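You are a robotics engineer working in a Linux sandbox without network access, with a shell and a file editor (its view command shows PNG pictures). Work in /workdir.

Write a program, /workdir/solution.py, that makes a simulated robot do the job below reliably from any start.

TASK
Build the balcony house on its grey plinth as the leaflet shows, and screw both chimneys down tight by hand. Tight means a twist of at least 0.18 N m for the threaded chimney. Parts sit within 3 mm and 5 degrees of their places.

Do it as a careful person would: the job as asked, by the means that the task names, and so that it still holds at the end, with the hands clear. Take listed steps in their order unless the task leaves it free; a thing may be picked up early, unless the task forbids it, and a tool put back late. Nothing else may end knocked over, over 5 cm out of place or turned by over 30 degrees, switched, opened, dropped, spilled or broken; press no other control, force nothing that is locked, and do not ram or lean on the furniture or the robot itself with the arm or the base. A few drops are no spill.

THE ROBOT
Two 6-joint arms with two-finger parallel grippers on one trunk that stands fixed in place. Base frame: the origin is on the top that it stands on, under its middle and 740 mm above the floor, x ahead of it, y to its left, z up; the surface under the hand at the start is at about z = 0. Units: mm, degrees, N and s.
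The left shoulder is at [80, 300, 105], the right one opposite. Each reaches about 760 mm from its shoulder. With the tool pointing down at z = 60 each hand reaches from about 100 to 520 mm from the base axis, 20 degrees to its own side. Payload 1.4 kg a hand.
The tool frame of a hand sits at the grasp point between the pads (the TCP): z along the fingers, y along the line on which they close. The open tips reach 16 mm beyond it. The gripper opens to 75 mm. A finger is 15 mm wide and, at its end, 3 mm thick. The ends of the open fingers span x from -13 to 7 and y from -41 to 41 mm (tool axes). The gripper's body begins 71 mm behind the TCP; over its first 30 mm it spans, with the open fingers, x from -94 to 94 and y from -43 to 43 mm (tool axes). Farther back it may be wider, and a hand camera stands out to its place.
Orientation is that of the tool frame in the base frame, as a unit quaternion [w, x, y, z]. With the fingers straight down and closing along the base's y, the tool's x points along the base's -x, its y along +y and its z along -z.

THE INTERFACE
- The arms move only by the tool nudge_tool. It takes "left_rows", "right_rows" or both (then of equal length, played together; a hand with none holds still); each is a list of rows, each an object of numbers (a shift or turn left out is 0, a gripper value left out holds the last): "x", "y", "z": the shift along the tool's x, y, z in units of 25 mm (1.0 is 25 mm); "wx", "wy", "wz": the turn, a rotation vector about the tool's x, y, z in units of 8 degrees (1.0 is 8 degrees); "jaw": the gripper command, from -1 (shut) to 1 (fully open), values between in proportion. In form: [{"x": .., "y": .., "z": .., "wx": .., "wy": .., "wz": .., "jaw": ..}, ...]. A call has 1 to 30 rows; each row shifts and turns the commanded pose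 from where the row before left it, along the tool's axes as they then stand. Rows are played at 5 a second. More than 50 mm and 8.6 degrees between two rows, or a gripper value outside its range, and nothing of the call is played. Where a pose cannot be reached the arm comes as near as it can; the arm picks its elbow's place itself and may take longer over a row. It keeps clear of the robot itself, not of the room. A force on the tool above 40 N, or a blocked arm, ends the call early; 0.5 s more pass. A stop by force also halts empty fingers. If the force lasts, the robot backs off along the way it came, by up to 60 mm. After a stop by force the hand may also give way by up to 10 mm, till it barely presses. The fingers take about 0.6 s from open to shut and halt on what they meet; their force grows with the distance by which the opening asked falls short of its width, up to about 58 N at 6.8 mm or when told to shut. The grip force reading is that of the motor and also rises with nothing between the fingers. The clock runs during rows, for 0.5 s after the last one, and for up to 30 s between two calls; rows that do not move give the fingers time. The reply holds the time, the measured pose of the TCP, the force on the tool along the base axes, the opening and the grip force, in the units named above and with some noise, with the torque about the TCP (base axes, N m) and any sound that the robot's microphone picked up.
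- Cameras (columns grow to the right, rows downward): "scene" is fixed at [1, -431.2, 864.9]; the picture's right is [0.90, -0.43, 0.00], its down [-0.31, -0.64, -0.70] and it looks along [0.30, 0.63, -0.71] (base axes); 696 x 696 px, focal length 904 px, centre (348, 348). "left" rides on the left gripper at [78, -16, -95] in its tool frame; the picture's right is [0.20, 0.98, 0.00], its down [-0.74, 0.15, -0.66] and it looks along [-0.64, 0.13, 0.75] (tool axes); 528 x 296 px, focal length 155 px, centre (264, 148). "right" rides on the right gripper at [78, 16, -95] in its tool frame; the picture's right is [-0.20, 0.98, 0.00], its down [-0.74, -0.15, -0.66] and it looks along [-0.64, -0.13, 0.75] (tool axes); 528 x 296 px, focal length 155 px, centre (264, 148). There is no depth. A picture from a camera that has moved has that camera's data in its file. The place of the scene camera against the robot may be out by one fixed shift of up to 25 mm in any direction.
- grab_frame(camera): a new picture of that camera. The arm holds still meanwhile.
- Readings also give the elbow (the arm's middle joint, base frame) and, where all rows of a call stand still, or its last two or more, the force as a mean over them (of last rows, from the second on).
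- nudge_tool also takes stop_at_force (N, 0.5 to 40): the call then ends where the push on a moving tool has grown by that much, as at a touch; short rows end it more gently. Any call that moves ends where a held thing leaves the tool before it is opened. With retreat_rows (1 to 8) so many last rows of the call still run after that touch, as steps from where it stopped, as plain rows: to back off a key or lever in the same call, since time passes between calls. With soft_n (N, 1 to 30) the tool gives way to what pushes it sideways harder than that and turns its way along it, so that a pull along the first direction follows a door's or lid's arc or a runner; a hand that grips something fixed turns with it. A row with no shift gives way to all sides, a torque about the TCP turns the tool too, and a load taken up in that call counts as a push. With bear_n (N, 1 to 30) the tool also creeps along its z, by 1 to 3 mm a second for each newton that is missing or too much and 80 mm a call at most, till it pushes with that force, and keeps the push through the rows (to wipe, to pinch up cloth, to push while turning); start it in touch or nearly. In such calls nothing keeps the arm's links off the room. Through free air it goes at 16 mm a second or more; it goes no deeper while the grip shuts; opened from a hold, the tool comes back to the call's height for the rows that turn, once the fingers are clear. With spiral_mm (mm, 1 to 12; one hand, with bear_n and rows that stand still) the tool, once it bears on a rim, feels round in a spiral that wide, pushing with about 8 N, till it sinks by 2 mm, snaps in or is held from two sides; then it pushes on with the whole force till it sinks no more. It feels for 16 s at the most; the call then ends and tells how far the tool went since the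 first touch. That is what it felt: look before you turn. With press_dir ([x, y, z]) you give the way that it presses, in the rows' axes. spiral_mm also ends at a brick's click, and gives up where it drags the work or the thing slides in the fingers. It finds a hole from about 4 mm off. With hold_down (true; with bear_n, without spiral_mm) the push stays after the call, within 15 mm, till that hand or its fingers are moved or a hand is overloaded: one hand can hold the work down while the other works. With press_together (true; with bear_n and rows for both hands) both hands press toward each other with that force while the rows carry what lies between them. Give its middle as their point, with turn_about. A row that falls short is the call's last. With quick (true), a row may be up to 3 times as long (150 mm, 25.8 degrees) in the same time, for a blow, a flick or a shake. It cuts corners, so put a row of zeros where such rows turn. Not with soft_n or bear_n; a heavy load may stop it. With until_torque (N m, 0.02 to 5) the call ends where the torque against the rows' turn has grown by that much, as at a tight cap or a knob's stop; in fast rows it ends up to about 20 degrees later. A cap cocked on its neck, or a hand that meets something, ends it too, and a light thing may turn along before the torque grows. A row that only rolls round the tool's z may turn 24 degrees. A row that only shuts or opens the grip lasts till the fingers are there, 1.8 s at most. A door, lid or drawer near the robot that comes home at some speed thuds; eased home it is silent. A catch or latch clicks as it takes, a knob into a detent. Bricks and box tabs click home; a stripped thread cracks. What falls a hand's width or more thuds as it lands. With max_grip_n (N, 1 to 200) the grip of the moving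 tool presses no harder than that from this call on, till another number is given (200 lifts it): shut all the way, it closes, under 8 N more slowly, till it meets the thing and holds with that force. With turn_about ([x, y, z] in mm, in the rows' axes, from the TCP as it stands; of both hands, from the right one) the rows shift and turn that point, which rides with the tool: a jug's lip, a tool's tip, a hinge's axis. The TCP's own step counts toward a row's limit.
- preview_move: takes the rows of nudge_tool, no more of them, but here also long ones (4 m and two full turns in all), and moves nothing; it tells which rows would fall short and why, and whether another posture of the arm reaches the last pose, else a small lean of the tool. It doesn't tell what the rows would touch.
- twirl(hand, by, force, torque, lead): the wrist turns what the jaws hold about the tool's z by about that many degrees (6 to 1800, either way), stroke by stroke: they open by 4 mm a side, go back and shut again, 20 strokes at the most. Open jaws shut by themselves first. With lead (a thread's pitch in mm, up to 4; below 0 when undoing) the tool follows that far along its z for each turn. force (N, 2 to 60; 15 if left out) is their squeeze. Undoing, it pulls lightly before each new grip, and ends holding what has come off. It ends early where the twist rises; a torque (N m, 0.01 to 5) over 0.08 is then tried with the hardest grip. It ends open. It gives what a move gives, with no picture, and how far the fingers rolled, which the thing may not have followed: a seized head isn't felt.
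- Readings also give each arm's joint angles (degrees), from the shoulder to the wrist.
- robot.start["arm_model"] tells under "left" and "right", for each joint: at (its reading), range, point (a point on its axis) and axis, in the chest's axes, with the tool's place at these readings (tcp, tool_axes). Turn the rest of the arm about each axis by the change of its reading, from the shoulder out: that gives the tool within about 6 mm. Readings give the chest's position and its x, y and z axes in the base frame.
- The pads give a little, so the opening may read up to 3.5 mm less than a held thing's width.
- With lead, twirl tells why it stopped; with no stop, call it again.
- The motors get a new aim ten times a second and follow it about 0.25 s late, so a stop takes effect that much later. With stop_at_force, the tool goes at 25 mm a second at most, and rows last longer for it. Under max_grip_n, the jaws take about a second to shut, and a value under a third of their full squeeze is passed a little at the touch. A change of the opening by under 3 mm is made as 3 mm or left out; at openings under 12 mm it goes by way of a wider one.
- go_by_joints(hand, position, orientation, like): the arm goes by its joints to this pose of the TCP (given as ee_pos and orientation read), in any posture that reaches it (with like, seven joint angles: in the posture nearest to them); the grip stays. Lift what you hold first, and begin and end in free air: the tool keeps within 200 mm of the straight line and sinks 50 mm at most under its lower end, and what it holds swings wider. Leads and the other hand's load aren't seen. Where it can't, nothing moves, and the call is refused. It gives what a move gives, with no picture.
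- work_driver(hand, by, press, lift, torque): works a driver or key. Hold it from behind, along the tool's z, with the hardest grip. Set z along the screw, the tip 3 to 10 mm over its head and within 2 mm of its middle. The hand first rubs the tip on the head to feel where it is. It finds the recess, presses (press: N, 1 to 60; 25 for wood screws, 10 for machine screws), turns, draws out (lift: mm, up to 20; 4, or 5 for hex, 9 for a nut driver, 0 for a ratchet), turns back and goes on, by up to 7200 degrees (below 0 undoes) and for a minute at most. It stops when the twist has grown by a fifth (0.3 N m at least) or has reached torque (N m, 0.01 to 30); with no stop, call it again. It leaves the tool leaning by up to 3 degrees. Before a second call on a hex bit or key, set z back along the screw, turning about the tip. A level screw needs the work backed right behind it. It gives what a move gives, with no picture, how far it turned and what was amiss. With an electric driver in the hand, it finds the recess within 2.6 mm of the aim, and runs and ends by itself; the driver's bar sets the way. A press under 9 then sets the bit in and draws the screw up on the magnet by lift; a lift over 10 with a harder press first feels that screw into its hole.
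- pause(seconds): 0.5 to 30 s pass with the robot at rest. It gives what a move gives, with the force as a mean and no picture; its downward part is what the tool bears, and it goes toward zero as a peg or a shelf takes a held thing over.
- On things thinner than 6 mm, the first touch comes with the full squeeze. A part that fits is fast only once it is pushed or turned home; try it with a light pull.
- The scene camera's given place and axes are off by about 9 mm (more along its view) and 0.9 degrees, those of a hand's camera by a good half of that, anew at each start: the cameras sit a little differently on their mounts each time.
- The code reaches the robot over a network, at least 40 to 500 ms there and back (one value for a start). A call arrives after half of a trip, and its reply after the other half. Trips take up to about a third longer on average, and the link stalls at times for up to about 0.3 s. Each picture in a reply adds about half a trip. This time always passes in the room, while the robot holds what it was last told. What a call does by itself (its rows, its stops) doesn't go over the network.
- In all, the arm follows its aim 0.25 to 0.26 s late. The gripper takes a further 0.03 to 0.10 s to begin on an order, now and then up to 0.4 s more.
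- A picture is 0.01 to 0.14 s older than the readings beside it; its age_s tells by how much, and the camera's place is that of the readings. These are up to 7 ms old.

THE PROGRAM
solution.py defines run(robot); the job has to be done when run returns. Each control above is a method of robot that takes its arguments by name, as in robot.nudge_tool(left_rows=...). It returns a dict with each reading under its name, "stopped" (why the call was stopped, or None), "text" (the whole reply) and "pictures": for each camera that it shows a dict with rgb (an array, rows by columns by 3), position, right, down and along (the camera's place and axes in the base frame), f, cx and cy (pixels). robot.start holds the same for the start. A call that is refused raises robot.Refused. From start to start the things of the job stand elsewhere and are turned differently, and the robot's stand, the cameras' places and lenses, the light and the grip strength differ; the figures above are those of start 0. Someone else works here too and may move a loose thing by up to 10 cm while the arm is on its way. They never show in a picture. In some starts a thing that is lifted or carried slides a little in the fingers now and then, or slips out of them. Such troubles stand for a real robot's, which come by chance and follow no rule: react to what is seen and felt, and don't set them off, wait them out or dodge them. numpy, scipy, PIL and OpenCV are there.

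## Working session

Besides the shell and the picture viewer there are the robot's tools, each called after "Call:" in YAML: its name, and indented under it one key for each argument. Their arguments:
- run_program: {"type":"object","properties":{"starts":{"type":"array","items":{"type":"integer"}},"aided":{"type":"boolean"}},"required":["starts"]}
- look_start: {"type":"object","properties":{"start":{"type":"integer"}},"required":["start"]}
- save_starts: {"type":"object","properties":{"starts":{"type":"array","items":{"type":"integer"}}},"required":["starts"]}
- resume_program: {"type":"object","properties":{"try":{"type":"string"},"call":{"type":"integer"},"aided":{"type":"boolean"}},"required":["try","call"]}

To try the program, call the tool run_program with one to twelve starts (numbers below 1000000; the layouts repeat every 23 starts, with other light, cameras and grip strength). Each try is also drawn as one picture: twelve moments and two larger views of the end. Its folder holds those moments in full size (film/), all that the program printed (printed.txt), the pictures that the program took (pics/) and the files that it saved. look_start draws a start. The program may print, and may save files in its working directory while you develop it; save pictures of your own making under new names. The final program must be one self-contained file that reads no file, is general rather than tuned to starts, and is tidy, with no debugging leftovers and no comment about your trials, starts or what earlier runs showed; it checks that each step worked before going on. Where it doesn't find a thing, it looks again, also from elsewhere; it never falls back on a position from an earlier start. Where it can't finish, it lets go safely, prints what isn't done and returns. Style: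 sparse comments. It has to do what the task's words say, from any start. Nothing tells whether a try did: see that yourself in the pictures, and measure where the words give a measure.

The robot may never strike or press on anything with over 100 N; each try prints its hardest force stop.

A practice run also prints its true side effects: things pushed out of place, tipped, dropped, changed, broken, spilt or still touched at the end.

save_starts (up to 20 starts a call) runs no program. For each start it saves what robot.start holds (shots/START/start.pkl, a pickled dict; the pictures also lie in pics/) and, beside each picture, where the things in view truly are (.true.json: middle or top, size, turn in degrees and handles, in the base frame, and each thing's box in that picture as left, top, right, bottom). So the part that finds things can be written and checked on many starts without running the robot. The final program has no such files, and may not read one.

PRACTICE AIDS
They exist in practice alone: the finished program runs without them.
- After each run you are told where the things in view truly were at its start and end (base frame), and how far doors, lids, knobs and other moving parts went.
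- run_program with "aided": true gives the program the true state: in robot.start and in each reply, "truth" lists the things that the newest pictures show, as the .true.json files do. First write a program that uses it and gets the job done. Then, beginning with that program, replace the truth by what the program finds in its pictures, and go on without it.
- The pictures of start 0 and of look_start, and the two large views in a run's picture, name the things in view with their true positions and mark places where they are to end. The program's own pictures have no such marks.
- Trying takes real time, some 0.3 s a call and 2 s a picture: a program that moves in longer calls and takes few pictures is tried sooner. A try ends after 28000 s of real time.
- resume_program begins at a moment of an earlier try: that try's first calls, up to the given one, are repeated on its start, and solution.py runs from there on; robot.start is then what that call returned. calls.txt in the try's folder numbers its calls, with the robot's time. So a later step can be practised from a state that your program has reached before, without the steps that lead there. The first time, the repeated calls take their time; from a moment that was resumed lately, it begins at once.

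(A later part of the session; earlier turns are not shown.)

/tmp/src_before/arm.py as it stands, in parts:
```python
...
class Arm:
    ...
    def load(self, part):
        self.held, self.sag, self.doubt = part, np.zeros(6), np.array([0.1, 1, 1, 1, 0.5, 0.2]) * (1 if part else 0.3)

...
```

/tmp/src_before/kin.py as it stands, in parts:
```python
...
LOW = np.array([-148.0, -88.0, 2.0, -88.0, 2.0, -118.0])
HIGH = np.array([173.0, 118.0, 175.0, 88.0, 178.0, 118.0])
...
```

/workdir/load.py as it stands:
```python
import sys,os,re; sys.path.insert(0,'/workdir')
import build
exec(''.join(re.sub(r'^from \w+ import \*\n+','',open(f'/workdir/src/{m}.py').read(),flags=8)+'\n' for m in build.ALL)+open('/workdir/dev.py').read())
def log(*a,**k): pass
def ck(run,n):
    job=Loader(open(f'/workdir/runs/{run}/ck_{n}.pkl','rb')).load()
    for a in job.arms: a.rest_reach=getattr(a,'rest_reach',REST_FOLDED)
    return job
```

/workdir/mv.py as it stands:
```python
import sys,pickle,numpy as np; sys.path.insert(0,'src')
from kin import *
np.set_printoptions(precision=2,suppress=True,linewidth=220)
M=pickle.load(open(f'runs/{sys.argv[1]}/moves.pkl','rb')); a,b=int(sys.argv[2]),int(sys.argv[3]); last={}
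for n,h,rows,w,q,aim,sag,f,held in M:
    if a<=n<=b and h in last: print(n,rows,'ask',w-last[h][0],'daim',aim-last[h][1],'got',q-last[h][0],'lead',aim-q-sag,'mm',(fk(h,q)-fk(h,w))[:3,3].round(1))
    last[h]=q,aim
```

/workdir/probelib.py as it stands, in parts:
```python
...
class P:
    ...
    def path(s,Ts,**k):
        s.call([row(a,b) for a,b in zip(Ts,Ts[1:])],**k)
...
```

```bash
cd /workdir && python mv.py 033_start120 138 150; echo; python mv.py 033_start122 316 323;  sed -n 286,292p runs/033_start122/log.txt | cut -c1-170; echo; python mv.py 033_start122 619 626; sed -n 483,489p runs/033_start122/log.txt | cut -c1-170; echo; python mv.py 033_start111 274 283; sed -n 244,253p runs/033_start111/log.txt | cut -c1-170
```

```text
138 2 ask [-1.12 -1.27  5.12 -4.7  -2.91 -1.81] daim [-1.14 -1.43  5.96 -4.37 -2.66 -2.1 ] got [-0.91 -0.82  5.11 -4.03 -1.69 -1.97] lead [-0.47 -0.93  0.59 -1.09 -1.6  -0.26] mm [-0.7  1.7 -5.1]
139 1 ask [-0.46 -0.45  0.01 -0.67 -1.22  0.16] daim [-0.4  -0.35  0.01 -0.42 -0.4   0.62] got [-0.35 -0.37  0.43 -0.36 -0.25  0.04] lead [-0.49 -0.79  0.17 -0.96 -1.42  0.29] mm [-1.3  1.4 -4.7]
140 1 ask [ 0.35  0.49 -1.61  0.77  0.17  0.48] daim [ 1.09  1.76 -2.36  2.15  1.36  0.6 ] got [ 0.36  0.68 -1.29  1.08  0.24  0.87] lead [ 0.23  0.29 -0.9   0.11 -0.08  0.03] mm [-1.4 -0.3 -3.2]
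141 1 ask [-0.18 -0.6   0.27 -0.95 -1.21 -0.75] daim [-0.53 -1.38  1.66 -1.55 -1.51 -1.19] got [ 0.01 -0.16  0.54 -0.68 -0.42 -0.42] lead [-0.3  -0.93  0.31 -0.69 -1.17 -0.75] mm [-0.3  0.7 -5.4]
142 1 ask [-0.19 -0.45 -0.27 -0.27 -0.79 -0.33] daim [-0.18 -0.31 -1.16 -0.23 -0.36 -0.27] got [-0.32 -0.37 -0.02 -0.18 -0.34 -0.92] lead [-0.17 -0.87 -0.82 -0.68 -1.02 -0.03] mm [ 0.   2.  -2.6]
145 1 ask [-0.07 -0.53  1.31 -1.35 -0.23  0.81] daim [-0.17 -0.4   2.71 -1.12 -0.01  1.26] got [-0.05 -0.68  1.87 -1.45 -0.08  1.09] lead [-0.28 -0.59  0.02 -0.35 -0.85  0.14] mm [-1.3 -0.2 -2.4]
146 1 ask [-0.08  0.39 -0.58  0.27 -0.04 -0.1 ] daim [-0.07  1.46 -1.34  1.06  0.06 -0.36] got [-0.06  1.09 -0.95  1.   -0.03 -0.21] lead [-0.29 -0.22 -0.21 -0.31 -0.76  0.05] mm [ 0.1  0.  -2.5]
147 1 ask [-0.05 -0.82 -0.08 -0.55 -0.12 -0.07] daim [-0.05 -1.08 -0.19 -0.66 -0.09 -0.19] got [-0.14 -0.29 -0.12 -0.33 -0.16 -0.19] lead [-0.2  -1.01 -0.29 -0.65 -0.69  0.05] mm [ 0.8  0.6 -2.7]
148 1 ask [ 0.09 -0.11 -0.25  0.28  0.04  0.12] daim [ 0.24 -0.08 -0.55  1.35  0.2   0.29] got [ 0.1  -0.31 -0.42  1.07 -0.01  0.17] lead [-0.07 -0.61 -0.41 -0.37 -0.47  0.16] mm [-2.9 -1.   1. ]
149 1 ask [ 0.17  0.1   0.19 -1.43  0.1   0.07] daim [ 0.38  0.55  0.93 -1.48  0.44  0.13] got [ 0.03  0.09 -0.08 -0.89 -0.15 -0.19] lead [ 0.28 -0.15  0.6  -0.96  0.12  0.48] mm [-1.2 -0.   1.2]
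150 1 ask [ 0.09  0.23 -0.27 -0.05  0.04  0.12] daim [ 0.09  0.8  -1.45 -0.04  0.08  0.12] got [ 0.3   0.86 -0.77 -0.28  0.31  0.59] lead [ 0.06 -0.21 -0.07 -0.58 -0.1   0.01] mm [ 3.   0.  -0.6]

318 2 ask [-0.6  -2.17  5.81 -6.74  0.71 -0.99] daim [ 0.03 -1.71  5.7  -5.12  0.53 -1.  ] got [-0.09 -1.79  5.39 -4.38  0.51 -0.69] lead [-0.9  -0.89  1.   -2.79  0.73 -0.72] mm [-6.  -0.4 -4.6]
319 1 ask [-0.54 -0.38  0.42 -2.37  0.19 -0.3 ] daim [-0.03 -0.27  0.3   0.    0.15 -0.24] got [-0.09 -0.24  0.31 -0.17  0.08 -0.16] lead [-0.85 -0.92  0.99 -2.61  0.8  -0.8 ] mm [-6.2 -1.4 -4.8]
320 2 ask [-0.98  0.51 -0.81 -2.27 -0.24 -0.66] daim [-0.48  1.91 -2.38 -0.1  -1.11 -0.51] got [-0.65  0.63 -0.92 -0.01 -0.48 -0.57] lead [-0.68  0.35 -0.46 -2.71  0.17 -0.74] mm [-6.3 -1.9 -5. ]
321 2 ask [-0.33 -0.13  0.12 -2.26  0.24 -0.09] daim [-0.08 -0.5   0.55 -0.    0.4  -0.07] got [-0.1   0.04  0.   -0.08 -0.01 -0.23] lead [-0.66 -0.19  0.08 -2.62  0.58 -0.57] mm [-5.8 -2.3 -5.1]
322 1 ask [-0.23 -0.17  0.11 -2.18  0.26  0.15] daim [-0.01 -0.37  0.34  0.03  0.22  0.73] got [-0.01 -0.05  0.03  0.13  0.06  0.52] lead [-0.66 -0.51  0.39 -2.73  0.74 -0.36] mm [-6.1 -2.5 -5.2]
323 2 ask [ 0.04  0.13 -0.16 -2.15  0.37 -0.12] daim [ 0.33  0.58 -0.69  0.12  0.28 -0.14] got [ 0.29  0.09 -0.01  0.34  0.5   0.12] lead [-0.62 -0.02 -0.28 -2.94  0.53 -0.62] mm [-7.  -4.2 -5.7]
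     still moving [0.71 0.18]
     hold try 0 0.91 154.48 [ 0.01 -0.29 -0.29  0.48 -0.17 -0.05]
[314 537s cpu47] hold upper storey [-0.08 -0.29 -1.82  0.48 -0.17 -0.05] [4.12] [array([  0.91, 154.48])]
[317 543s cpu47] house [ 1.06  0.16 -0.09 -0.06 -0.01  0.04] [0.78] [array([ 0.79, 65.88]), array([  0.77, 605.55])]
     hold try 0 0.81 157.06 [ 0.04 -0.11  0.07  0.13  0.03  0.09]
[317 543s cpu47] hold upper storey [ 0.09 -0.35 -1.48  0.48  0.2   0.04] [3.7] [array([  0.8 , 156.21]), array([  0.88, 267.99])]
[323 550s cpu47] SETBACK the right arm fell short of its aim

619 37 ask [ 11.67  16.96   2.53 -11.86   0.7  -15.7 ] daim [0. 0. 0. 0. 0. 0.] got [ 11.59  18.22  -0.73  -9.96   1.03 -15.94] lead [ 0.32 -0.79  2.68 -2.32  0.05 -0.19] mm [3.2 1.2 4.1]
621 4 ask [  0.17  -1.17  16.42 -15.13  -0.53   0.27] daim [  0.17   0.1   14.31 -13.23  -0.94   0.57] got [  0.48   0.2   14.88 -14.56  -0.25   0.27] lead [ 0.01 -0.89  2.12 -0.99 -0.63  0.11] mm [-0.8  3.6 -5.7]
622 1 ask [-0.27 -0.92  0.72  0.28 -0.21 -0.18] daim [-0.52 -0.67 -0.2   1.58 -0.18 -0.58] got [-0.12 -0.11  0.54  0.71 -0.3  -0.31] lead [-0.39 -1.45  1.07 -0.01 -0.51 -0.15] mm [-2.3 -0.1 -8.6]
623 1 ask [-0.51  0.62 -4.32  3.86 -0.4  -0.36] daim [-0.46  2.37 -5.93  4.28 -0.36 -0.63] got [-0.39  0.51 -5.11  3.69 -0.56 -0.36] lead [-0.46  0.59  0.21  0.59 -0.31 -0.42] mm [0.1 3.3 7.5]
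624 1 ask [-0.55 -1.42  4.91 -3.3  -0.44 -0.39] daim [-0.47 -2.5   5.42 -4.27 -0.51 -0.39] got [-0.51 -0.12  3.4  -2.17 -0.29 -0.24] lead [-0.43 -1.78  2.09 -1.56 -0.53 -0.57] mm [ 0.3  0.8 -6.6]
625 1 ask [-0.02 -0.4  -0.64  1.05 -0.02 -0.02] daim [-0.02  0.26 -3.04  2.8  -0.02 -0.02] got [-0.05 -0.21 -0.39  1.16  0.   -0.33] lead [-0.39 -1.02 -0.83  0.31 -0.55 -0.26] mm [-0.1 -1.2 -4.1]
626 1 ask [ 0.28 -1.19  2.19 -3.24  0.71  1.11] daim [ 0.91 -0.75  3.6  -3.99  1.64  1.79] got [ 0.32 -0.51  1.79 -2.86  0.7   1.1 ] lead [ 0.2  -1.26  0.99 -0.8   0.39  0.43] mm [-0.5  0.1 -5.5]
[617 850s cpu72] house [-0.53  0.44 -0.19 -0.05  0.05 -0.04] [0.69] [array([  0.71, 358.39]), array([  0.68, 706.02])]
[617 850s cpu72] gauge handrail [-0.42 -0.53  0.14  0.09 -0.45 -0.03] 0.79 [(0.51, -1.8), (0.46, 1.7), (0.79, 0.1), (0.79, 0.1)] [  0.35   0.76 210.47]
[617 850s cpu72]    TRUE rel [ 1.15 -1.54  0.96] -180.0 tilt 0 est [-0.46 -0.54  0.14]  plinth [380.0, -183.0, 106.0] -12.0
[617 850s cpu72] one hole [-2.46, -2.32]
[617 850s cpu73] LEG roof right final pinch [ 0.  0. 32.] lean 56.0 [ 1.   27.29  0.    0.  ]
[620 860s cpu73] refind roof [ 0.49  0.32  0.21  0.15 -0.04  0.21] [0.73 0.7 ] [ 0.74  0.84 76.58]
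[626 867s cpu73] SETBACK the right arm fell short of its aim

274 1 ask [-0.07 -1.35  0.78  0.57  0.01 -0.07] daim [-0.19 -0.74  0.7   0.62  0.01 -0.07] got [-0.09 -0.56  0.68  0.18 -0.04 -0.2 ] lead [ 0.08 -1.32  0.75  0.8   0.55 -0.3 ] mm [ 0.1  1.4 -4.1]
275 1 ask [-0.11 -0.6  -0.74  1.32  0.01 -0.11] daim [-0.25 -0.33 -2.04  0.98  0.01 -0.16] got [ 0.07 -0.79 -0.48  0.94  0.16 -0.07] lead [-0.23 -0.57 -0.84  0.84  0.39 -0.39] mm [-0.5  0.5 -0.1]
276 3 ask [ 0.05  0.67  1.77 -2.17  0.06  0.3 ] daim [ 0.13  1.72  3.13 -3.32  0.06  0.93] got [-0.04  0.25  1.59 -2.48  0.07  0.48] lead [-0.06  0.89  0.76 -0.11  0.38  0.06] mm [1.1 2.7 3. ]
277 1 ask [0. 0. 0. 0. 0. 0.] daim [ 0.06 -0.89 -0.76  0.11 -0.38 -0.06] got [ 0.11 -0.08 -0.01  0.1  -0.   -0.  ] lead [-0.11  0.08  0.01 -0.1   0.    0.  ] mm [-0.7 -0.2  0.5]
278 1 ask [-0.11  0.08  0.01 -0.1   0.    0.  ] daim [0. 0. 0. 0. 0. 0.] got [ 0.02  0.02 -0.03  0.03  0.11  0.03] lead [-0.13  0.05  0.05 -0.13 -0.11 -0.03] mm [-0.5 -0.2  0.5]
279 5 ask [ -0.16  -1.64 -16.1   17.42   0.02  -0.16] daim [ -0.22  -0.89 -16.12  17.37   0.04  -0.36] got [ -0.33  -0.83 -15.83  16.94   0.1   -0.29] lead [-0.02 -0.9  -0.85  0.89 -0.1  -0.1 ] mm [ 1.4  1.  -5.8]
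281 29 ask [ -43.4    -1.48    6.66    0.47  -65.51 -232.5 ] daim [ -43.62   -1.19    8.03    0.36  -65.79 -232.82] got [ -43.08   -1.98    7.67   -0.21  -64.91 -231.79] lead [-0.56 -0.1  -0.42  1.36 -0.98 -1.14] mm [-2.5 -1.6 -2.8]
282 34 ask [  8.48 -28.07  30.67 -47.65 109.15 201.71] daim [  9.27 -28.32  31.47 -49.43 110.42 203.21] got [ 0.21 -0.34  0.34  1.41  0.24  0.88] lead [  8.52 -28.21  30.91 -49.49 109.3  201.25] mm [-124.4  123.6  -29.8]
283 34 ask [ -0.41 -39.11  43.26 -71.11 102.64 189.87] daim [ -9.12 -11.38  12.93 -22.04  -6.27 -10.96] got [ -0.49 -36.37  39.28 -63.46  93.04 172.44] lead [-0.11 -3.22  4.57 -8.07  9.99 17.84] mm [-14.9  13.6 -24.1]
     hold try 0 0.78 83.05 [ 2.47  0.54 -1.83 -0.04  0.71  0.02]
[272 491s cpu45] hold upper storey [-1.87  1.36 -0.35 -0.14  0.09 -0.35] [2.95] [array([ 0.78, 83.05])]
[276 495s cpu45] lower -2.5 [0.79 2.68 3.1 ] [ 0.91 -0.18 -0.21] [-1.4 -0.5  0. ]
[280 499s cpu45] refind upper storey [-2.13  1.68  0.02 -0.02 -0.11 -0.04] [0.85 0.81] [  0.85   0.64 142.53]
[280 499s cpu45] LEG upper storey right final pinch [15.  0. 54.] lean 56.0 [ 0.  16.5  0.   0. ]
[281 506s cpu45] aim reset 36.85 8.78
[281 506s cpu45] SETBACK the right arm fell short of its aim
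[281 506s cpu45] vs truth flo -2,1,-1/-1 | han -2,1,-1/0 | roo -2,1,-0/-0 | chi -3,1,0/-22 | chi -3,1,0/-22 | bal -3,1,-0 | bal 167,-11,-0 | bal -4,1,-0 | shu -3,0,-0/-0 
[282 507s cpu45] HEARD right hand out of reach, approached as far as the arm can: row 1 (row 1: joint 4 at its end (1 is at the shoulder); short by 11.0 mm and 3.0 degree
[282 507s cpu45] SETBACK the right arm fell short of its aim
```

```bash
cd /workdir && cat feel2.py; python feel2.py chimney 033; grep -n "TRUE rel\|lower " runs/033_start116/log.txt | tail -52 | cut -c1-150
```

```text
import glob,re,numpy as np,collections,sys,pickle
exec(open('load.py').read())
num=r'-?\d+\.?\d*(?:e-?\d+)?'
F=lambda s:np.array([float(x) for x in re.findall(num,s)])
R=[]
for f in sorted(sum([glob.glob(f'runs/{r}*/log.txt') for r in sys.argv[2:]],[])):
    L=open(f).read().splitlines(); name=None
    for i,l in enumerate(L):
        m=re.search(r'\] LEG (.*?) (left|right) ',l)
        if m: name,hand=m[1],m[2]; k=0
        if 'TRUE rel' in l and name==sys.argv[1] and i+1<len(L) and '] lower' in L[i+1] and 'lower' not in L[i-1]:
            v=F(L[i+1].split('] lower')[1]); t=F(l.split('TRUE rel')[1]); e=F(l.split('est')[1]); p=F(l.split('plinth')[1])
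            Rm=rz(p[3])[:2,:2]; out=unit((p[:3]-foot(hand))[:2]); B=np.array([out,[-out[1],out[0]]])
            R.append((*(B@Rm@t[:2]),*(B@Rm@e[:2]),*(B@v[1:3]),v[3],k,SIDE[hand],*(B@Rm@np.array(FEEL_OFFSETS[k%10]))))
R=np.array(R); np.save('v/feel.npy',R)

T=[]
lim=8.3 if sys.argv[1]=='chimney' else 5
for xy,t in zip((R[:,:2],R[:,:2]-R[:,2:4],R[:,:2]-R[:,2:4]+R[:,4:6]+R[:,9:11],R[:,4:6]),('true before','true-est','true at end','hand miss at end')):
    im=np.full((400,400,3),255,np.uint8)
    for k in range(-4,5):
        c=(0,0,0) if k==0 else (220,220,220); cv2.line(im,(200+50*k,0),(200+50*k,400),c); cv2.line(im,(0,200+50*k),(400,200+50*k),c)
    for p,r in zip(xy,R): cv2.circle(im,(int(200+50*p[0]),int(200-50*p[1])),4 if r[7]==0 else 3,(0,160,0) if r[6]<lim else (0,0,255),-1 if r[7]==0 else 1)
    cv2.putText(im,t,(5,18),0,0.6,(255,0,0),1); T.append(im)
    f=R[:,7]==0; print(t,'first mean',xy[f].mean(0),'sd',xy[f].std(0),'| ok mean',xy[R[:,6]<lim].mean(0),xy[R[:,6]<lim].std(0), 'L',xy[f&(R[:,8]>0)].mean(0),'R',xy[f&(R[:,8]<0)].mean(0))
cv2.imwrite('v/feel.png',np.hstack(T))
484:[640 713s cpu60]    TRUE rel [-0.1  3.1  9.5] -158.0 tilt 1 est [2.03 0.55 9.61]  plinth [394.0, -198.0, 106.0] -124.0
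485:[641 715s cpu60] lower -2.5 [ 0.67 -0.29 10.89] [ 0.37 -1.67  0.07] [-0.2  0.9  2.3]
489:[651 722s cpu61]    TRUE rel [-2.32  2.81  9.5 ] -158.0 tilt 1 est [-0.38  0.46 10.31]  plinth [394.0, -198.0, 106.0] -124.0
490:[652 724s cpu61] lower -2.5 [ 0.67  0.6  10.65] [ 0.42 -1.8   0.19] [1.6 1.4 3.9]
494:[662 731s cpu62]    TRUE rel [-0.37  1.71  9.5 ] -158.0 tilt 0 est [ 2.15 -1.21 10.47]  plinth [394.0, -198.0, 106.0] -124.0
495:[663 733s cpu62] lower -2.5 [-0.74 -0.5   9.38] [ 0.35 -1.44 -0.04] [-1.1  0.7  3.1]
500:[674 740s cpu62]    TRUE rel [-1.78  5.58 12.5 ] -158.0 tilt 0 est [ 0.66  2.57 12.87]  plinth [394.0, -198.0, 106.0] -124.0
501:[675 742s cpu62] lower -2.5 [ 1.52 -0.27 10.81] [ 0.43 -1.73 -0.02] [-0.3 -0.1  3.9]
506:[686 750s cpu63]    TRUE rel [-2.59  1.42  9.5 ] -158.0 tilt 1 est [ 0.18 -1.01 10.36]  plinth [394.0, -198.0, 106.0] -124.0
507:[687 751s cpu63] lower -2.5 [ 1.68 -0.5  10.42] [ 0.34 -1.87  0.04] [ 0.3 -0.2  3.8]
511:[697 758s cpu64]    TRUE rel [ 0.73  3.66 10.5 ] -158.0 tilt 1 est [ 3.22  0.85 11.01]  plinth [394.0, -198.0, 106.0] -124.0
512:[698 760s cpu64] lower -2.5 [ 0.53  0.33 10.09] [ 0.3  -1.58 -0.11] [-0.1  1.   3.6]
517:[709 768s cpu65]    TRUE rel [-2.61  5.02  8.5 ] -158.0 tilt 1 est [-0.24  1.65  9.83]  plinth [394.0, -198.0, 106.0] -124.0
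518:[710 769s cpu65] lower -2.5 [ 1.47 -0.91 11.  ] [ 0.45 -1.7  -0.53] [-0.5 -0.6  2.8]
526:[721 777s cpu65]    TRUE rel [-2.03  0.59 10.5 ] -158.0 tilt 1 est [ 1.14 -1.41 10.2 ]  plinth [394.0, -198.0, 106.0] -124.0
527:[722 778s cpu65] lower -2.5 [ 0.48 -0.05 10.08] [ 0.05 -1.68  0.11] [-0.9  0.   3.1]
531:[728 782s cpu66]    TRUE rel [-0.66  3.93 10.5 ] -158.0 tilt 1 est [ 2.15  1.7  11.52]  plinth [394.0, -198.0, 106.0] -124.0
532:[729 784s cpu66] lower -2.5 [ 0.72  0.13 10.6 ] [ 0.42 -1.57  0.36] [-0.7 -0.2  3. ]
539:[738 790s cpu67]    TRUE rel [-3.97  1.69  9.5 ] -158.0 tilt 1 est [-1.39 -0.68  9.84]  plinth [394.0, -198.0, 106.0] -124.0
540:[739 792s cpu67] lower -2.5 [ 0.79  0.09 10.63] [ 0.08 -1.51  0.05] [-0.4 -0.1  2.6]
544:[749 800s cpu68]    TRUE rel [1.85 2.   9.5 ] -158.0 tilt 2 est [ 3.57 -0.65 10.18]  plinth [394.0, -198.0, 106.0] -124.0
545:[750 801s cpu68] lower -2.5 [ 0.37 -0.14  9.17] [ 0.22 -1.35  0.16] [-1.5 -0.6  2.2]
549:[758 807s cpu68]    TRUE rel [-1.49  3.37 10.5 ] -158.0 tilt 2 est [-0.22  1.87 11.67]  plinth [395.0, -198.0, 106.0] -124.0
550:[759 808s cpu68] lower -2.5 [ 0.39  0.05 10.45] [ 0.61 -1.5  -0.06] [ 1.2 -0.4  2. ]
559:[771 816s cpu69]    TRUE rel [-3.13 -1.36  9.5 ] -158.0 tilt 1 est [-0.84 -2.71 10.12]  plinth [395.0, -198.0, 106.0] -124.0
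560:[772 818s cpu69] lower -2.5 [ 2.08  0.69 10.5 ] [ 0.5  -1.78 -0.19] [0.8 0.5 3.6]
567:[782 825s cpu70]    TRUE rel [ 1.56  4.22 12.5 ] -158.0 tilt 1 est [ 3.6   1.52 13.58]  plinth [395.0, -198.0, 106.0] -124.0
568:[783 827s cpu70] lower -2.5 [ 2.33 -0.16 10.55] [ 0.36 -1.87  0.08] [-0.5 -0.2  4.2]
573:[788 830s cpu70]    TRUE rel [-3.97  1.69 11.5 ] -158.0 tilt 1 est [-2.05 -0.   11.89]  plinth [395.0, -198.0, 106.0] -124.0
574:[789 832s cpu70] lower -2.5 [ 0.95 -0.09 10.84] [ 0.56 -1.8  -0.14] [-0.9 -0.7  3.6]
581:[799 839s cpu71]    TRUE rel [ 0.48 -1.34 11.5 ] -158.0 tilt 0 est [ 2.27 -2.9  11.63]  plinth [395.0, -198.0, 106.0] -124.0
582:[800 840s cpu71] lower -2.5 [ 0.35 -0.13  6.46] [ 0.11 -1.07 -0.1 ] [-1.2 -1.2  3.9]
583:[801 841s cpu71]    TRUE rel [0.75 0.05 4.5 ] -158.0 tilt 0 est [ 2.21 -1.81  4.36]  plinth [395.0, -198.0, 106.0] -124.0
586:[805 843s cpu72]    TRUE rel [0.75 0.05 4.5 ] -158.0 tilt 0 est [ 0.69 -0.21  4.27]  plinth [395.0, -198.0, 106.0] -124.0
595:[836 900s cpu72]    TRUE rel [0.75 0.05 2.5 ] 31.0 tilt 0 est [1.01 0.23 2.89]  plinth [395.0, -198.0, 106.0] -124.0
604:[868 958s cpu73]    TRUE rel [-0.31  0.09  1.5 ] -104.0 tilt 0 est [1.07 0.37 1.54]  plinth [395.0, -198.0, 106.0] -125.0
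615:[909 1018s cpu74]    TRUE rel [-0.31  0.09  0.5 ] -177.0 tilt 0 est [ 1.04 -0.24  0.61]  plinth [395.0, -198.0, 106.0] -125.0
632:[929 1039s cpu76]    TRUE rel [-2.65  0.43 11.5 ] -157.0 tilt 1 est [ 0.59 -0.29 11.03]  plinth [395.0, -198.0, 106.0] -125.0
633:[930 1041s cpu76] lower -2.5 [ 0.33 -0.04  9.98] [ 0.32 -1.74  0.29] [-0.3 -0.4  1.3]
637:[935 1045s cpu77]    TRUE rel [-2.65  0.43  9.5 ] -157.0 tilt 0 est [ 0.8  -0.63  9.9 ]  plinth [395.0, -198.0, 106.0] -125.0
638:[936 1046s cpu77] lower -2.5 [-1.66  0.04  9.2 ] [ 0.11 -1.31  0.3 ] [-1.6 -0.3  5.1]
642:[946 1054s cpu78]    TRUE rel [-1.01  1.58 12.5 ] -158.0 tilt 1 est [ 1.22  0.95 11.75]  plinth [395.0, -198.0, 106.0] -125.0
643:[947 1055s cpu78] lower -2.5 [-1.19 -0.06  8.34] [-0.29 -1.37  0.2 ] [-1.3 -0.9  3.1]
647:[954 1061s cpu79]    TRUE rel [-1.83  1.01 10.5 ] -157.0 tilt 1 est [-0.32 -0.02 11.08]  plinth [395.0, -198.0, 106.0] -125.0
648:[955 1062s cpu79] lower -2.5 [ 0.41 -0.   10.23] [ 0.24 -1.88 -0.15] [0.1 0.  2.7]
652:[960 1066s cpu80]    TRUE rel [ 0.14 -0.06 10.5 ] -157.0 tilt 1 est [ 1.82 -1.25 11.14]  plinth [395.0, -198.0, 106.0] -125.0
653:[961 1067s cpu80] lower -2.5 [-0.16 -0.89  6.75] [ 0.22 -1.06 -0.14] [-0.9 -1.   2.2]
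654:[962 1068s cpu80]    TRUE rel [-0.44  0.76  4.5 ] -157.0 tilt 0 est [ 2.33 -0.58  4.52]  plinth [395.0, -198.0, 106.0] -125.0
657:[966 1070s cpu80]    TRUE rel [-0.44  0.76  4.5 ] -157.0 tilt 0 est [1.   0.3  4.15]  plinth [395.0, -198.0, 106.0] -125.0
666:[999 1126s cpu81]    TRUE rel [-0.44  0.76  3.5 ] 68.0 tilt 0 est [0.94 0.27 2.69]  plinth [395.0, -198.0, 106.0] -125.0
675:[1034 1189s cpu82]    TRUE rel [ 0.14 -0.06  1.5 ] -68.0 tilt 0 est [0.86 0.31 1.2 ]  plinth [395.0, -198.0, 106.0] -125.0
685:[1071 1252s cpu83]    TRUE rel [-0.36  0.73  0.5 ] 174.0 tilt 0 est [1.02 0.28 0.09]  plinth [394.0, -197.0, 106.0] -126.0Traceback (most recent call last):
  File "/workdir/feel2.py", line 14, in <module>
    R.append((*(B@Rm@t[:2]),*(B@Rm@e[:2]),*(B@v[1:3]),v[3],k,SIDE[hand],*(B@Rm@np.array(FEEL_OFFSETS[k%10]))))
                                                                                        ^^^^^^^^^^^^
NameError: name 'FEEL_OFFSETS' is not defined
```

```bash
cd /workdir && cat > t_D.py <<'EOF'
import sys,pickle,glob,numpy as np; sys.path.insert(0,'src')
from kin import *
np.set_printoptions(precision=2,suppress=True,linewidth=220)
print(LOW,HIGH)
M=pickle.load(open('runs/033_start111/moves.pkl','rb'))
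for n,h,rows,w,q,aim,sag,f,held in M:
    if 279<=n<=283: print(n,w,q)
M=pickle.load(open('runs/033_start122/moves.pkl','rb'))
for i,(n,h,rows,w,q,aim,sag,f,held) in enumerate(M[:-1]):
    if h=='right' and rows>8 and (M[i+1][2]!=rows) and n<640 and (n<30 or n>100) and i%3==0 or n in (318,323): print(n,rows,held,'q',q.round(),'aim-q',aim-q,'sag',sag)
EOF
python t_D.py; grep -n "aim reset\|HEARD\|STOPPED" runs/033_start122/log.txt | cut -c1-200; grep -c "aim reset" runs/033*/log.txt
```

```text
[-148.  -88.    2.  -88.    2. -118.] [173. 118. 175.  88. 178. 118.]
279 [ 80.79  17.25  81.34  86.8  102.65 115.63] [ 80.63  18.07  81.61  86.33 102.73 115.5 ]
281 [  37.23   16.59   88.27   86.8    37.23 -117.  ] [  37.55   16.08   89.28   86.12   37.82 -116.28]
282 [ 46.03 -11.98 119.95  38.46 146.98  85.43] [  37.76   15.74   89.62   87.53   38.06 -115.4 ]
283 [ 37.35 -23.37 132.88  16.43 140.71  74.46] [ 37.26 -20.63 128.9   24.07 131.1   57.04]
9 14 None q [ -7. -26. 103.  58.  63.  36.] aim-q [ 0.79 -0.4   0.32 -0.64 -0.21  0.83] sag [ 0.27  0.33 -0.47  0.16 -0.15 -0.06]
15 10 None q [ 32. -29.  89.  80.  94. 109.] aim-q [ 0.77  0.16 -1.13  0.86  0.95  0.91] sag [ 0.27  0.21 -0.32  0.06 -0.04  0.07]
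21 12 None q [ 29. -15.  77.  81. 112. -87.] aim-q [-0.43 -0.25 -0.92  0.73  0.22 -0.66] sag [ 0.2   0.22 -0.44  0.19  0.12  0.03]
101 11 None q [ 56.   9. 102.  36. 108. -19.] aim-q [ 0.44 -1.    0.96 -0.93  0.65 -0.14] sag [-0.02  0.11 -0.08  0.09 -0.06  0.02]
195 32 None q [-24. -13. 126.  13.  70. -12.] aim-q [ 0.28  1.12  0.12  0.24 -0.03  0.56] sag [ 0.    0.09 -0.04 -0.04  0.    0.  ]
226 21 None q [-70. -10.  79.  74.  91.   2.] aim-q [ 0.48  0.47 -1.76  1.09  0.8   0.93] sag [ 0.    0.12 -0.26  0.22  0.    0.  ]
264 15 floor q [ 21.  -2.  78.  74. 107.  30.] aim-q [-0.76 -1.14  1.18 -1.54 -0.11  0.18] sag [ 0.   -0.26 -0.16 -0.17  0.    0.  ]
315 23 upper storey q [ 41.  -8.  85.  63. 129.  39.] aim-q [-1.02 -1.24  0.31 -1.59  0.72 -0.41] sag [ 0.   -0.27 -0.38  0.45  0.    0.  ]
318 2 upper storey q [ 40. -10.  90.  59. 130.  39.] aim-q [-0.9  -1.16  0.62 -2.34  0.73 -0.72] sag [ 0.   -0.27 -0.38  0.45  0.    0.  ]
323 2 upper storey q [ 40.  -9.  90.  59. 130.  38.] aim-q [-0.62 -0.29 -0.67 -2.49  0.53 -0.62] sag [ 0.   -0.27 -0.38  0.45  0.    0.  ]
327 21 upper storey q [ 71.  13. 110.   4.  78.  -5.] aim-q [ 0.23 -0.21 -1.11 -1.44 -0.58 -0.29] sag [ 0.   -0.27 -0.38  0.45  0.    0.  ]
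342 22 None q [ 56.   3. 106.  79. 149.  98.] aim-q [-0.72 -0.93  0.32 -0.03  0.66 -0.44] sag [ 0.   -0.13  0.01  0.02  0.    0.  ]
348 32 None q [72. 11. 99. 28. 80. -7.] aim-q [-0.14 -0.   -0.58 -0.24  0.01  0.  ] sag [-0.04 -0.02 -0.07  0.02 -0.03 -0.11]
383 16 None q [-10. -13. 121.  23.  82.  -5.] aim-q [-1.02  1.1   0.68 -1.52 -1.2  -0.8 ] sag [ 0.    0.07 -0.08 -0.07  0.    0.  ]
449 16 None q [ -0. -15. 121.  75.  90.  25.] aim-q [-0.52  0.09  0.42 -0.9   0.06  0.12] sag [ 0.    0.12 -0.11  0.1   0.    0.  ]
482 17 None q [-8. 14. 94. 44. 91.  4.] aim-q [-0.36  0.93 -0.12 -0.6   0.08 -0.49] sag [ 0.    0.    0.08 -0.14  0.    0.  ]
511 16 None q [-27.  27.  76.  48.  91.   3.] aim-q [-0.37  1.17 -1.26  0.21 -0.4  -0.64] sag [ 0.    0.    0.01 -0.02  0.    0.  ]
521 15 baluster q [15. -1. 98. 56. 95. 13.] aim-q [-0.32  0.61 -0.46  0.13 -0.1   0.03] sag [ 0.   -0.15 -0.09  0.05  0.    0.  ]
631 19 None q [-25. -27. 106.  72.  63.  88.] aim-q [-0.96  0.47 -0.41  0.43 -1.04 -0.22] sag [-0.02 -0.62  0.85 -0.34 -0.   -0.04]
568:[826 1158s cpu81] STOPPED stopped in row 6 (right hand): the torque grew by the amount asked; the commanded pose is now the measured one
615:[974 1371s cpu87] STOPPED stopped in row 7 (right hand): the torque grew by the amount asked; the commanded pose is now the measured one
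runs/033_start105/log.txt:0
runs/033_start110/log.txt:0
runs/033_start111/log.txt:1
runs/033_start114/log.txt:0
runs/033_start115/log.txt:0
runs/033_start116/log.txt:0
runs/033_start117/log.txt:0
runs/033_start118/log.txt:0
runs/033_start119/log.txt:0
runs/033_start120/log.txt:0
runs/033_start121/log.txt:0
runs/033_start122/log.txt:0
```

```bash
cd /workdir && sed -n 1,330p src/plan.py
```

```text
from arm import *

# ---------------------------------------------------------------- clearance, grasps and routes

AMPLE = 12.0
CLUTTER_HEIGHT, KIT_HEIGHT = 62.0, 228.0
CARRY_HEIGHT = 26.0
TABLE_RISE = 80.0
FINGER_PLAY = 12.0
LEG_COST = 12.0
PAD = 9.5
TURNING_LEAN = 42
MOST_LEAN = 76
UNDER_SHOULDER = 105.0
# Ways to take a grasp: its tilt out of true, and the play of the open fingers.
SQUARELY = ((0, FINGER_PLAY),)
ANYHOW = SQUARELY + ((0, 5),) + tuple((k * tilt, FINGER_PLAY + tilt / 2) for tilt in (10, 16, 24) for k in BOTH)
# So far from an arm's foot and so skew to it, the house can be reached from its end and its front.
SITE_DISTANCE, SITE_SKEW = 380.0, 54.0


def spots(xs, ys, zs, axis, width, cost):
    return [(point, axis, width, cost) for point in itertools.product(xs, ys, zs)]


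def storey_spots(height):
    return (spots((-58, 58), [1.65], [16], 1, 43.3, 1)
            + spots((-56, 0, 56), (-6, 11), [height / 2], 2, height, 5))


def panel_spots(half):
    return (spots([0], (-3.4, 3.4), (12, 31, 52), 0, 2 * half, 1) + spots([0], (-5.8, 5.8), (42, 52), 0, 2 * half, 3)
            + spots([0], (-3.4, 3.4), [31.4], 2, 62.8, 4) + spots((7 - half, half - 7), [0], (8, 31), 1, 8, 3))


# Where the pads may meet on a part: point, closing axis, width, cost. Between two frames a finger would wedge.
PINCHES = {
    "plinth": spots((-68, 68), [-32], [42], 1, 8.4, 0),
    "ground storey": spots((-42, 42), [1.65], [54], 1, 43.3, 0) + spots((-54, 54), [1.65], (40, 52), 1, 43.3, 0.5),
    "upper storey": spots((-15, 15), [0], [54], 1, 46.6, 0) + spots((-60, 60), [1.65], (40, 55), 1, 43.3, 1),
    "door": [((0, 0, 56), 0, 36, 0), ((0, 0, 54), 1, 8, 5)],
    "shutter": [((0, 0, 56), 0, 28, 0), ((0, 0, 54), 1, 8, 5)],
    "floor": [((x, -37.5, z), 1, 20, abs(x) / 25 + (z - 14.6) / 2) for x in (-36, 0, 36) for z in (14.6, 17.2)],
    "baluster": [((0, 0, 22), 1, 12.6, 0)],
    "handrail": [((x, 0, z), 1, 16, abs(x) / 25 + z - 8) for x in (-36, 0, 36) for z in (8, 10.4)],
    "roof": [((x, 0, z), 1, 22, abs(x) / 15 + (z - 29.4) / 2) for x in (-22, 0, 22) for z in (29.4, 32)],
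    "chimney": [((0, 0, 20), 1, 24.2, 0)],
}
# More of them, for a part that has fallen over or is hard to get at.
SPARE_PINCHES = {
    "ground storey": storey_spots(70) + spots((-19, 19), [0], (16, 54), 1, 46.6, 2),
    "upper storey": storey_spots(72) + spots((-15, 15), [0], [16], 1, 46.6, 1),
    "door": panel_spots(18),
    "shutter": panel_spots(14),
    "floor": spots((-68, 68), [-37.5], [14.6], 1, 20, 8) + spots((-66, 0, 66), [-37.5], [8.9], 2, 17.8, 5)
    + spots((-66, 0, 66), [35], [3.4], 2, 6.8, 4),
    "baluster": spots((-1.2, 1.2), [0], [22], 1, 12.6, 1) + spots((-3.5, 3.5), [0], [24], 1, 12.6, 2)
    + spots((-1.2, 1.2), [0], [19.7], 2, 39.4, 4),
    "handrail": spots((-63, 63), [0], [8], 1, 16, 8) + spots((-63, 63), (-3, 3), [5.4], 2, 10.8, 8)
    + spots((-36, 0, 36), (-6, 6), [5.4], 2, 10.8, 2),
    "roof": spots((-70, 70), [0], [29.4], 1, 22, 14) + spots((-72, 72), [0], [18], 2, 36, 8)
    + spots((-24, 0, 24), (-9, 9), [18], 2, 36, 3),
    "chimney": spots([0], [0], [13], 1, 22.5, 2) + spots((-2, 2), [0], [15], 2, 30, 5),
}
# Let go in the first attitude, a part drops into the second.
TIPPED = {"handrail": [(rx(40), rx(0))], "roof": [(rx(42), rx(0))], "chimney": [(rx(102), rx(85.2))],
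          "floor": [(T, rx(0)) for T in (rx(-35), rx(35), ry(-30), ry(30))]}
# The leaflet's order. A part has its seat on a host, meets its guide at entry above the seat,
# and is let go at release above it.
Step = collections.namedtuple("Step", "name host seat entry release")
STEPS = [Step("ground storey", "plinth", (0, 27.7, 19.7), 192.3, 0),
         Step("door", "ground storey", (0, -15.25, 4.7), 65.3, 22),
         Step("floor", "plinth", (0, 5.5, 89.7), 122.3, 0),
         Step("upper storey", "plinth", (0, 27.7, 96.5), 115.5, 0),
         *[Step("shutter", "upper storey", (30 * k, -15.25, 4.7), 67.3, 24) for k in BOTH],
         *[Step("baluster", "floor", (x, -37.5, 7.8), 10, 0) for x in PEG_X],
         Step("handrail", "floor", (0, -37.5, 39.8), 7.4, 0),
         Step("roof", "plinth", (0, 28, 168.5), 43.5, 0),
         *[Step("chimney", "plinth", (45 * k, 28, 204.5), 7.5, 0) for k in BOTH]]
Leg = collections.namedtuple("Leg", "part arm take opening grasp width place rest twin final")
Stop = collections.namedtuple("Stop", "place rest cost to_go arrive leave")
Drag = collections.namedtuple("Drag", "arm grasp width path")
HULL_CUTS = {"plinth": range(6), "floor": (0, 1, 2), "roof": (0, 1, 2), "baluster": (0, 5, 6)}


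class Stuck(Setback):
    def __init__(self, part):
        super().__init__(f"neither hand can get at the {part.name}")
        self.part = part


def hulls(name, T):
    """A thing as rounded boxes: frame, half sizes, radius."""
    if name == "leaflet":
        return [(T @ shift((0, -29, 132)) @ rx(-27) @ shift((0, 20, 0)), np.array([210, 20, 150]), 4)]
    shape, cuts = SHAPES[name], HULL_CUTS.get(name, (0, None))
    bounds = [(shape.low[a:b].min(0), shape.high[a:b].max(0)) for a, b in zip(cuts, cuts[1:])]
    return [(T @ shift((low + high) / 2), (high - low) / 2, 0) for low, high in bounds]


def capsule(T, a, b, radius):
    a, b = apply(T, [a, b])
    frame = shift((a + b) / 2)
    frame[:3, :3] = np.linalg.svd([b - a])[2].T
    return frame, np.array([norm(b - a) / 2, 0, 0]), radius


@functools.cache
def skin(name):
    points = []
    for T, half, _ in hulls(name, np.eye(4)):
        grid = lattice(*(np.linspace(-h, h, int(h / 8) + 2) for h in half)).reshape(-1, 3)
        points.append(apply(T, grid[np.isclose(abs(grid), half).any(1)]))
    return np.concatenate(points)


def gaps(points, radii, obstacles, enough=AMPLE):
    """For each row of spheres, the least clearance from the obstacles."""
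    flat = np.ascontiguousarray(points.reshape(-1, 3).T, np.float32)
    r = np.broadcast_to(np.float32(radii), points.shape[:-1]).ravel()
    least = np.full(len(r), enough, float)
    for T, half, radius in obstacles:
        reach = np.float32(abs(T[:3, :3]) @ half + radius + enough)
        near = np.nonzero(abs(flat[1] - np.float32(T[1, 3])) - r < reach[1])[0]
        for axis in (0, 2):
            near = near[abs(flat[axis, near] - T[axis, 3]) - r[near] < reach[axis]]
        if len(near):
            out = abs((flat[:, near].T - T[:3, 3]) @ T[:3, :3]) - half
            gap = norm(out.clip(0)) + out.max(1).clip(None, 0) - radius - r[near]
            least[near] = np.minimum(least[near], gap)
    return least.reshape(points.shape[:-1]).min(-1)


def beads(a, b, radius, spacing=None):
    count = int(norm(np.subtract(a, b)) / (spacing or 1.3 * radius)) + 2
    return np.c_[np.linspace(a, b, count), np.full(count, radius)]


@functools.cache
def hand_spheres(hand):
    """Centres, radii with a margin, and the way in which each moves with the jaws."""
    finger = []
    for z in (14.5, 9, 2, -7, -18, -32, -48, -59):
        x, inner, outer = (np.interp(-z, -FINGER[:, 0], FINGER[:, k]) for k in (1, 2, 3))
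        r, y = (outer - inner) / 2, (outer + inner) / 2
        finger.append(beads((x - 1 + r, y, z), (7 - r, y, z), r + 0.5 + (14.5 - z) / 25, 5 + 2 * r))
    finger = np.concatenate(finger)
    y = -20 * SIDE[hand]
    body = np.concatenate([beads((-86, k, -78), (-8, k, -78), 21) for k in (-26, 0, 26)] + [
        beads((80, y, -106), (88, y, -122), 25), beads((15, y / 2, -123), (60, y, -123), 19)])
    spheres = np.r_[finger, finger * (1, -1, 1, 1), body]
    return spheres[:, :3], spheres[:, 3], np.repeat([0.5, -0.5, 0], [len(finger), len(finger), len(body)])


def hand_points(hand, opening):
    centres, radii, side = hand_spheres(hand)
    return centres + np.multiply.outer(opening, side)[..., None] * (0, 1, 0), radii


LIMB_SPHERES = [(k, beads(a, b, r + 7)) for k, a, b, r in LIMBS[2:]]
FEET = [(shift(foot(hand)), np.array(half), radius) for hand in SIDE for half, radius in (((42, 100, 20), 0), ((0, 0, 60), 60))]


def opening_for(width):
    return np.minimum(width + FINGER_PLAY, FULLY_OPEN)


def from_feet(points):
    return (points - np.where(points[..., 1:2] > 0, foot("left"), foot("right"))) * (1, 1, 0)


def way_up(tools):
    """Straight up, but slanting outward under an arm's shoulder."""
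    out = from_feet(tools[..., :3, 3])
    return UP + unit(out) * ((UNDER_SHOULDER - norm(out)) / 60).clip(0, 0.7)[..., None]


def backed(tools, distance):
    """Tool poses drawn back as nearly along the way up as the plane of the fingers allows."""
    across, way = tools[..., :3, 1], way_up(tools)
    return shift(distance * unit(way - across * (across * way).sum(-1)[..., None])) @ tools


@functools.cache
def grasps(name, spare=False):
    """Tool poses in a part's frame, with their widths and costs."""
    found = []
    for point, axis, width, cost in PINCHES[name] + (SPARE_PINCHES[name] if spare else []):
        across = (rz(90), np.eye(4), rx(90))[axis]
        flips = (0,) if name in SYMMETRY and axis < 2 else (0, 180)
        points, radii = hand_points("left", opening_for(width))
        for flip, lean in itertools.product(flips, np.arange(-180, 180, 7.5) if spare else range(-42, 71, 7)):
            T = shift(point) @ across @ rz(flip) @ ry(180 - lean) @ shift(-PAD * UP)
            if gaps(apply(T, points)[None], radii, hulls(name, np.eye(4)))[0] > 0:
                awkward = abs(lean - TURNING_LEAN) / 5 if name == "chimney" else abs(lean) / 30
                found.append((T, width, cost + (0 if spare else awkward)))
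    return tuple(np.array(column) for column in zip(*found))


@functools.lru_cache(6)
def takes(name, spare, ways):
    """Each grasp on each twin in each way: tool poses, openings and costs."""
    tools, widths, costs = grasps(name, spare)
    turns = rz(np.arange(0, 360, 15)) if name == "chimney" and ways != SQUARELY else twins(name)
    twin, tilt, play = (np.array(column) for column in zip(*[(T, *way) for T in turns for way in ways]))
    tools = twin @ tools[:, None] @ shift(PAD * UP) @ rx(tilt) @ raised(np.eye(4), -PAD - abs(tilt) / 7)
    return tools, np.minimum(widths[:, None] + play, FULLY_OPEN), (costs[:, None] + abs(play - FINGER_PLAY)) / 2


def between(arm, a, b, mm, degrees):
    """Evenly spaced postures from one to another."""
    T = fk(arm.hand, np.linspace(a, b, 7))
    distance, angle = apart(T[:-1], T[1:])
    return np.linspace(a, b, int(6 * max(distance.max() / mm, angle.max() / degrees)) + 2)


def leeway(q):
    return np.minimum(q - LOW - (0, 0, 28, 0, 8, 0), HIGH - q - (0, 0, 0, 0, 8, 0)).min(-1)


def rest_joints(arm, outward=70.0):
    return arm.joints(shift(arm.foot) @ rz(outward * SIDE[arm.hand]) @ shift((arm.rest_reach, 0, 285)) @ ry(145))


def arm_hulls(arm, q):
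    """An arm with the wide berth that the other one has to give it."""
    links = arm.model(q)
    return [capsule(links[k], a, b, radius + 14) for k, a, b, radius in LIMBS] + [
        (links[-1] @ shift((0, 0, -60)), np.array([100, 55, 76]), 19)]


def carried(arm, droop=0.0):
    """Points on the held part in the tool's frame, also as it would be if it hung so much lower."""
    poses = arm.held and inv(arm.tool) @ raised(arm.held.world, np.unique((0, -droop)))
    return apply_all(poses, skin(arm.held.name)).reshape(-1, 3) if arm.held else None


def sweep_gaps(paths, part):
    """The room between a part and the plinth on each of its paths."""
    rim = skin("plinth")[(skin("plinth")[:, 2] < 1) & (abs(skin("plinth")[:, :2]) > (84, 59)).any(1)]
    return gaps(apply_all(paths, rim + 5 * UP).reshape(len(paths), -1, 3), 0, hulls(part.name, part.world), 30)


class Room:
    """The things on the table and the two arms, and ways to move among them."""

    def __init__(self, robot):
        self.robot, self.arms = robot, [Arm(robot, hand) for hand in SIDE]
        self.parts, self.reserved, self.strip = [], [], None
        self.setbacks, self.chains = 0, {}
        self.arms[0].other, self.arms[1].other = self.arms[::-1]

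    def named(self, name):
        return [part for part in self.parts if part.name == name]

    @property
    def plinth(self):
        return self.named("plinth")[0]

    def house(self):
        return [part for part in self.parts if self.plinth in part.chain()]

    def loose(self):
        return [p for p in self.parts if p.parent is None and p.name not in FIXTURES + ("plinth",)]

    def missing(self):
        return [name for name in STOCK if lacking(name, self.parts) > (name == "leaflet")]

    @property
    def unknown_height(self):
        """How high things may reach that are not in the model."""
        sizes = [2 * SHAPES[name].radius + 15 for name in self.missing() if name not in FIXTURES]
        return KIT_HEIGHT if self.strip is None else min(max([CLUTTER_HEIGHT] + sizes), KIT_HEIGHT)

    def clutter(self):
        """Blocks over the table round the kit's strip, where other things may stand."""
        half = (self.strip[1] - self.strip[0]) / 2 + (5, 25)
        return [(shift((*(self.strip.mean(0) + (half + 1000) * way), 0)), np.array([1000, 1000, CLUTTER_HEIGHT]), 0)
                for way in ((1, 0), (0, -1), (0, 1))]

    def things(self, without=()):
        return [hull for p in self.parts if p not in without for hull in hulls(p.name, p.world)] + [
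            capsule(np.eye(4), *piece) for piece in MAST]

    def obstacles(self, arm, without=()):
        return self.things([*without, arm.held]) + arm_hulls(arm.other, arm.other.q)

    def clearances(self, arm, q, opening, obstacles, ground=0.0, load=None):
        """For each posture, the room left to the arm itself, the ground, the first joint's axis and the obstacles."""
        links = arm.model(q)
        points, radii = hand_points(arm.hand, opening)
        shy = radii + 8 + 20 * (hand_spheres(arm.hand)[0][:, 0] > 70)
        if load is not None:
            points, radii, shy = np.r_[points, load], *(np.r_[r, np.full(len(load), 4.0)] for r in (radii, shy))
        points = apply_all(links[-1], points)
        shoulder = [capsule(np.eye(4), *piece[1:]) for piece in LIMBS[1:3]]
        own = np.minimum(gaps(apply_all(inv(links[1]), points), shy, shoulder),
                         gaps(points, shy, [capsule(shift(arm.foot), (0, 0, 0), (0, 0, 70), 45),
                                            capsule(shift(arm.foot), (0, 0, 65), (0, 0, 70), 60)]))
        points = np.concatenate([points] + [apply_all(links[k], s[:, :3]) for k, s in LIMB_SPHERES[::-1]], 1)
        radii = np.concatenate([radii] + [s[:, 3] for _, s in LIMB_SPHERES[::-1]])
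        height = (points[..., 2] - radii)[:, :-len(LIMB_SPHERES[0][1])].min(1) - ground
        height = height if ground else np.where(height > 0, AMPLE, height)
        off_axis = ((links[4] - links[0])[..., 3] * links[0][..., 0]).sum(1) - 70
        return np.array([own, height, off_axis, gaps(points, radii, obstacles)])

    def clearance(self, *args):
        return self.clearances(*args).min(0)

    def strain(self, arm, tools, opening, obstacles, rise=0.0):
        """The cost of coming down on tool poses from a height; infinite where it can't be done."""
        opening = np.broadcast_to(opening, tools.shape[:-2]).ravel()
        flat, costs = tools.reshape(-1, 4, 4), np.full(len(opening), np.inf)
        steep = np.nonzero(flat[:, 2, 2] < -math.cos(math.radians(MOST_LEAN)))[0]
        centres, radii, side = hand_spheres(arm.hand)
        obstacles, bulky = obstacles + arm_hulls(arm.other, rest_joints(arm.other)), centres[:, 2] < -70
        for i in np.array_split(steep, len(steep) // 2000 + 1):
            i = i[(flat[i, 2, :3] @ centres.T + np.outer(flat[i, 2, 1] * opening[i], side) - radii).min(1) > -flat[i, 2, 3]]
            cost, least = np.zeros(len(i)), np.full(len(i), AMPLE)
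            for height in np.roll(np.linspace(rise, 0, math.ceil(rise / 28) + 1), 1):
                q = arm.joints(backed(flat[i], height))
                here = (6 / (leeway(q).clip(0) + 2) + q[:, 1].clip(25) / 20 - 1.25
                        + sum(9 * (abs(q - balk).max(1) < 10) for balk in arm.balks))
                alive = leeway(q) > 0
                if alive.any():
                    own, *others = self.clearances(arm, q[alive], opening[i[alive]], obstacles)
                    here[alive] -= 2 * own.clip(None, 0)
                    least[alive] = np.min([least[alive], own + AMPLE, *others], 0)
                cost = np.maximum(cost, here)
                i, cost, least = (x[alive & (least > 0)] for x in (i, cost, least))
```

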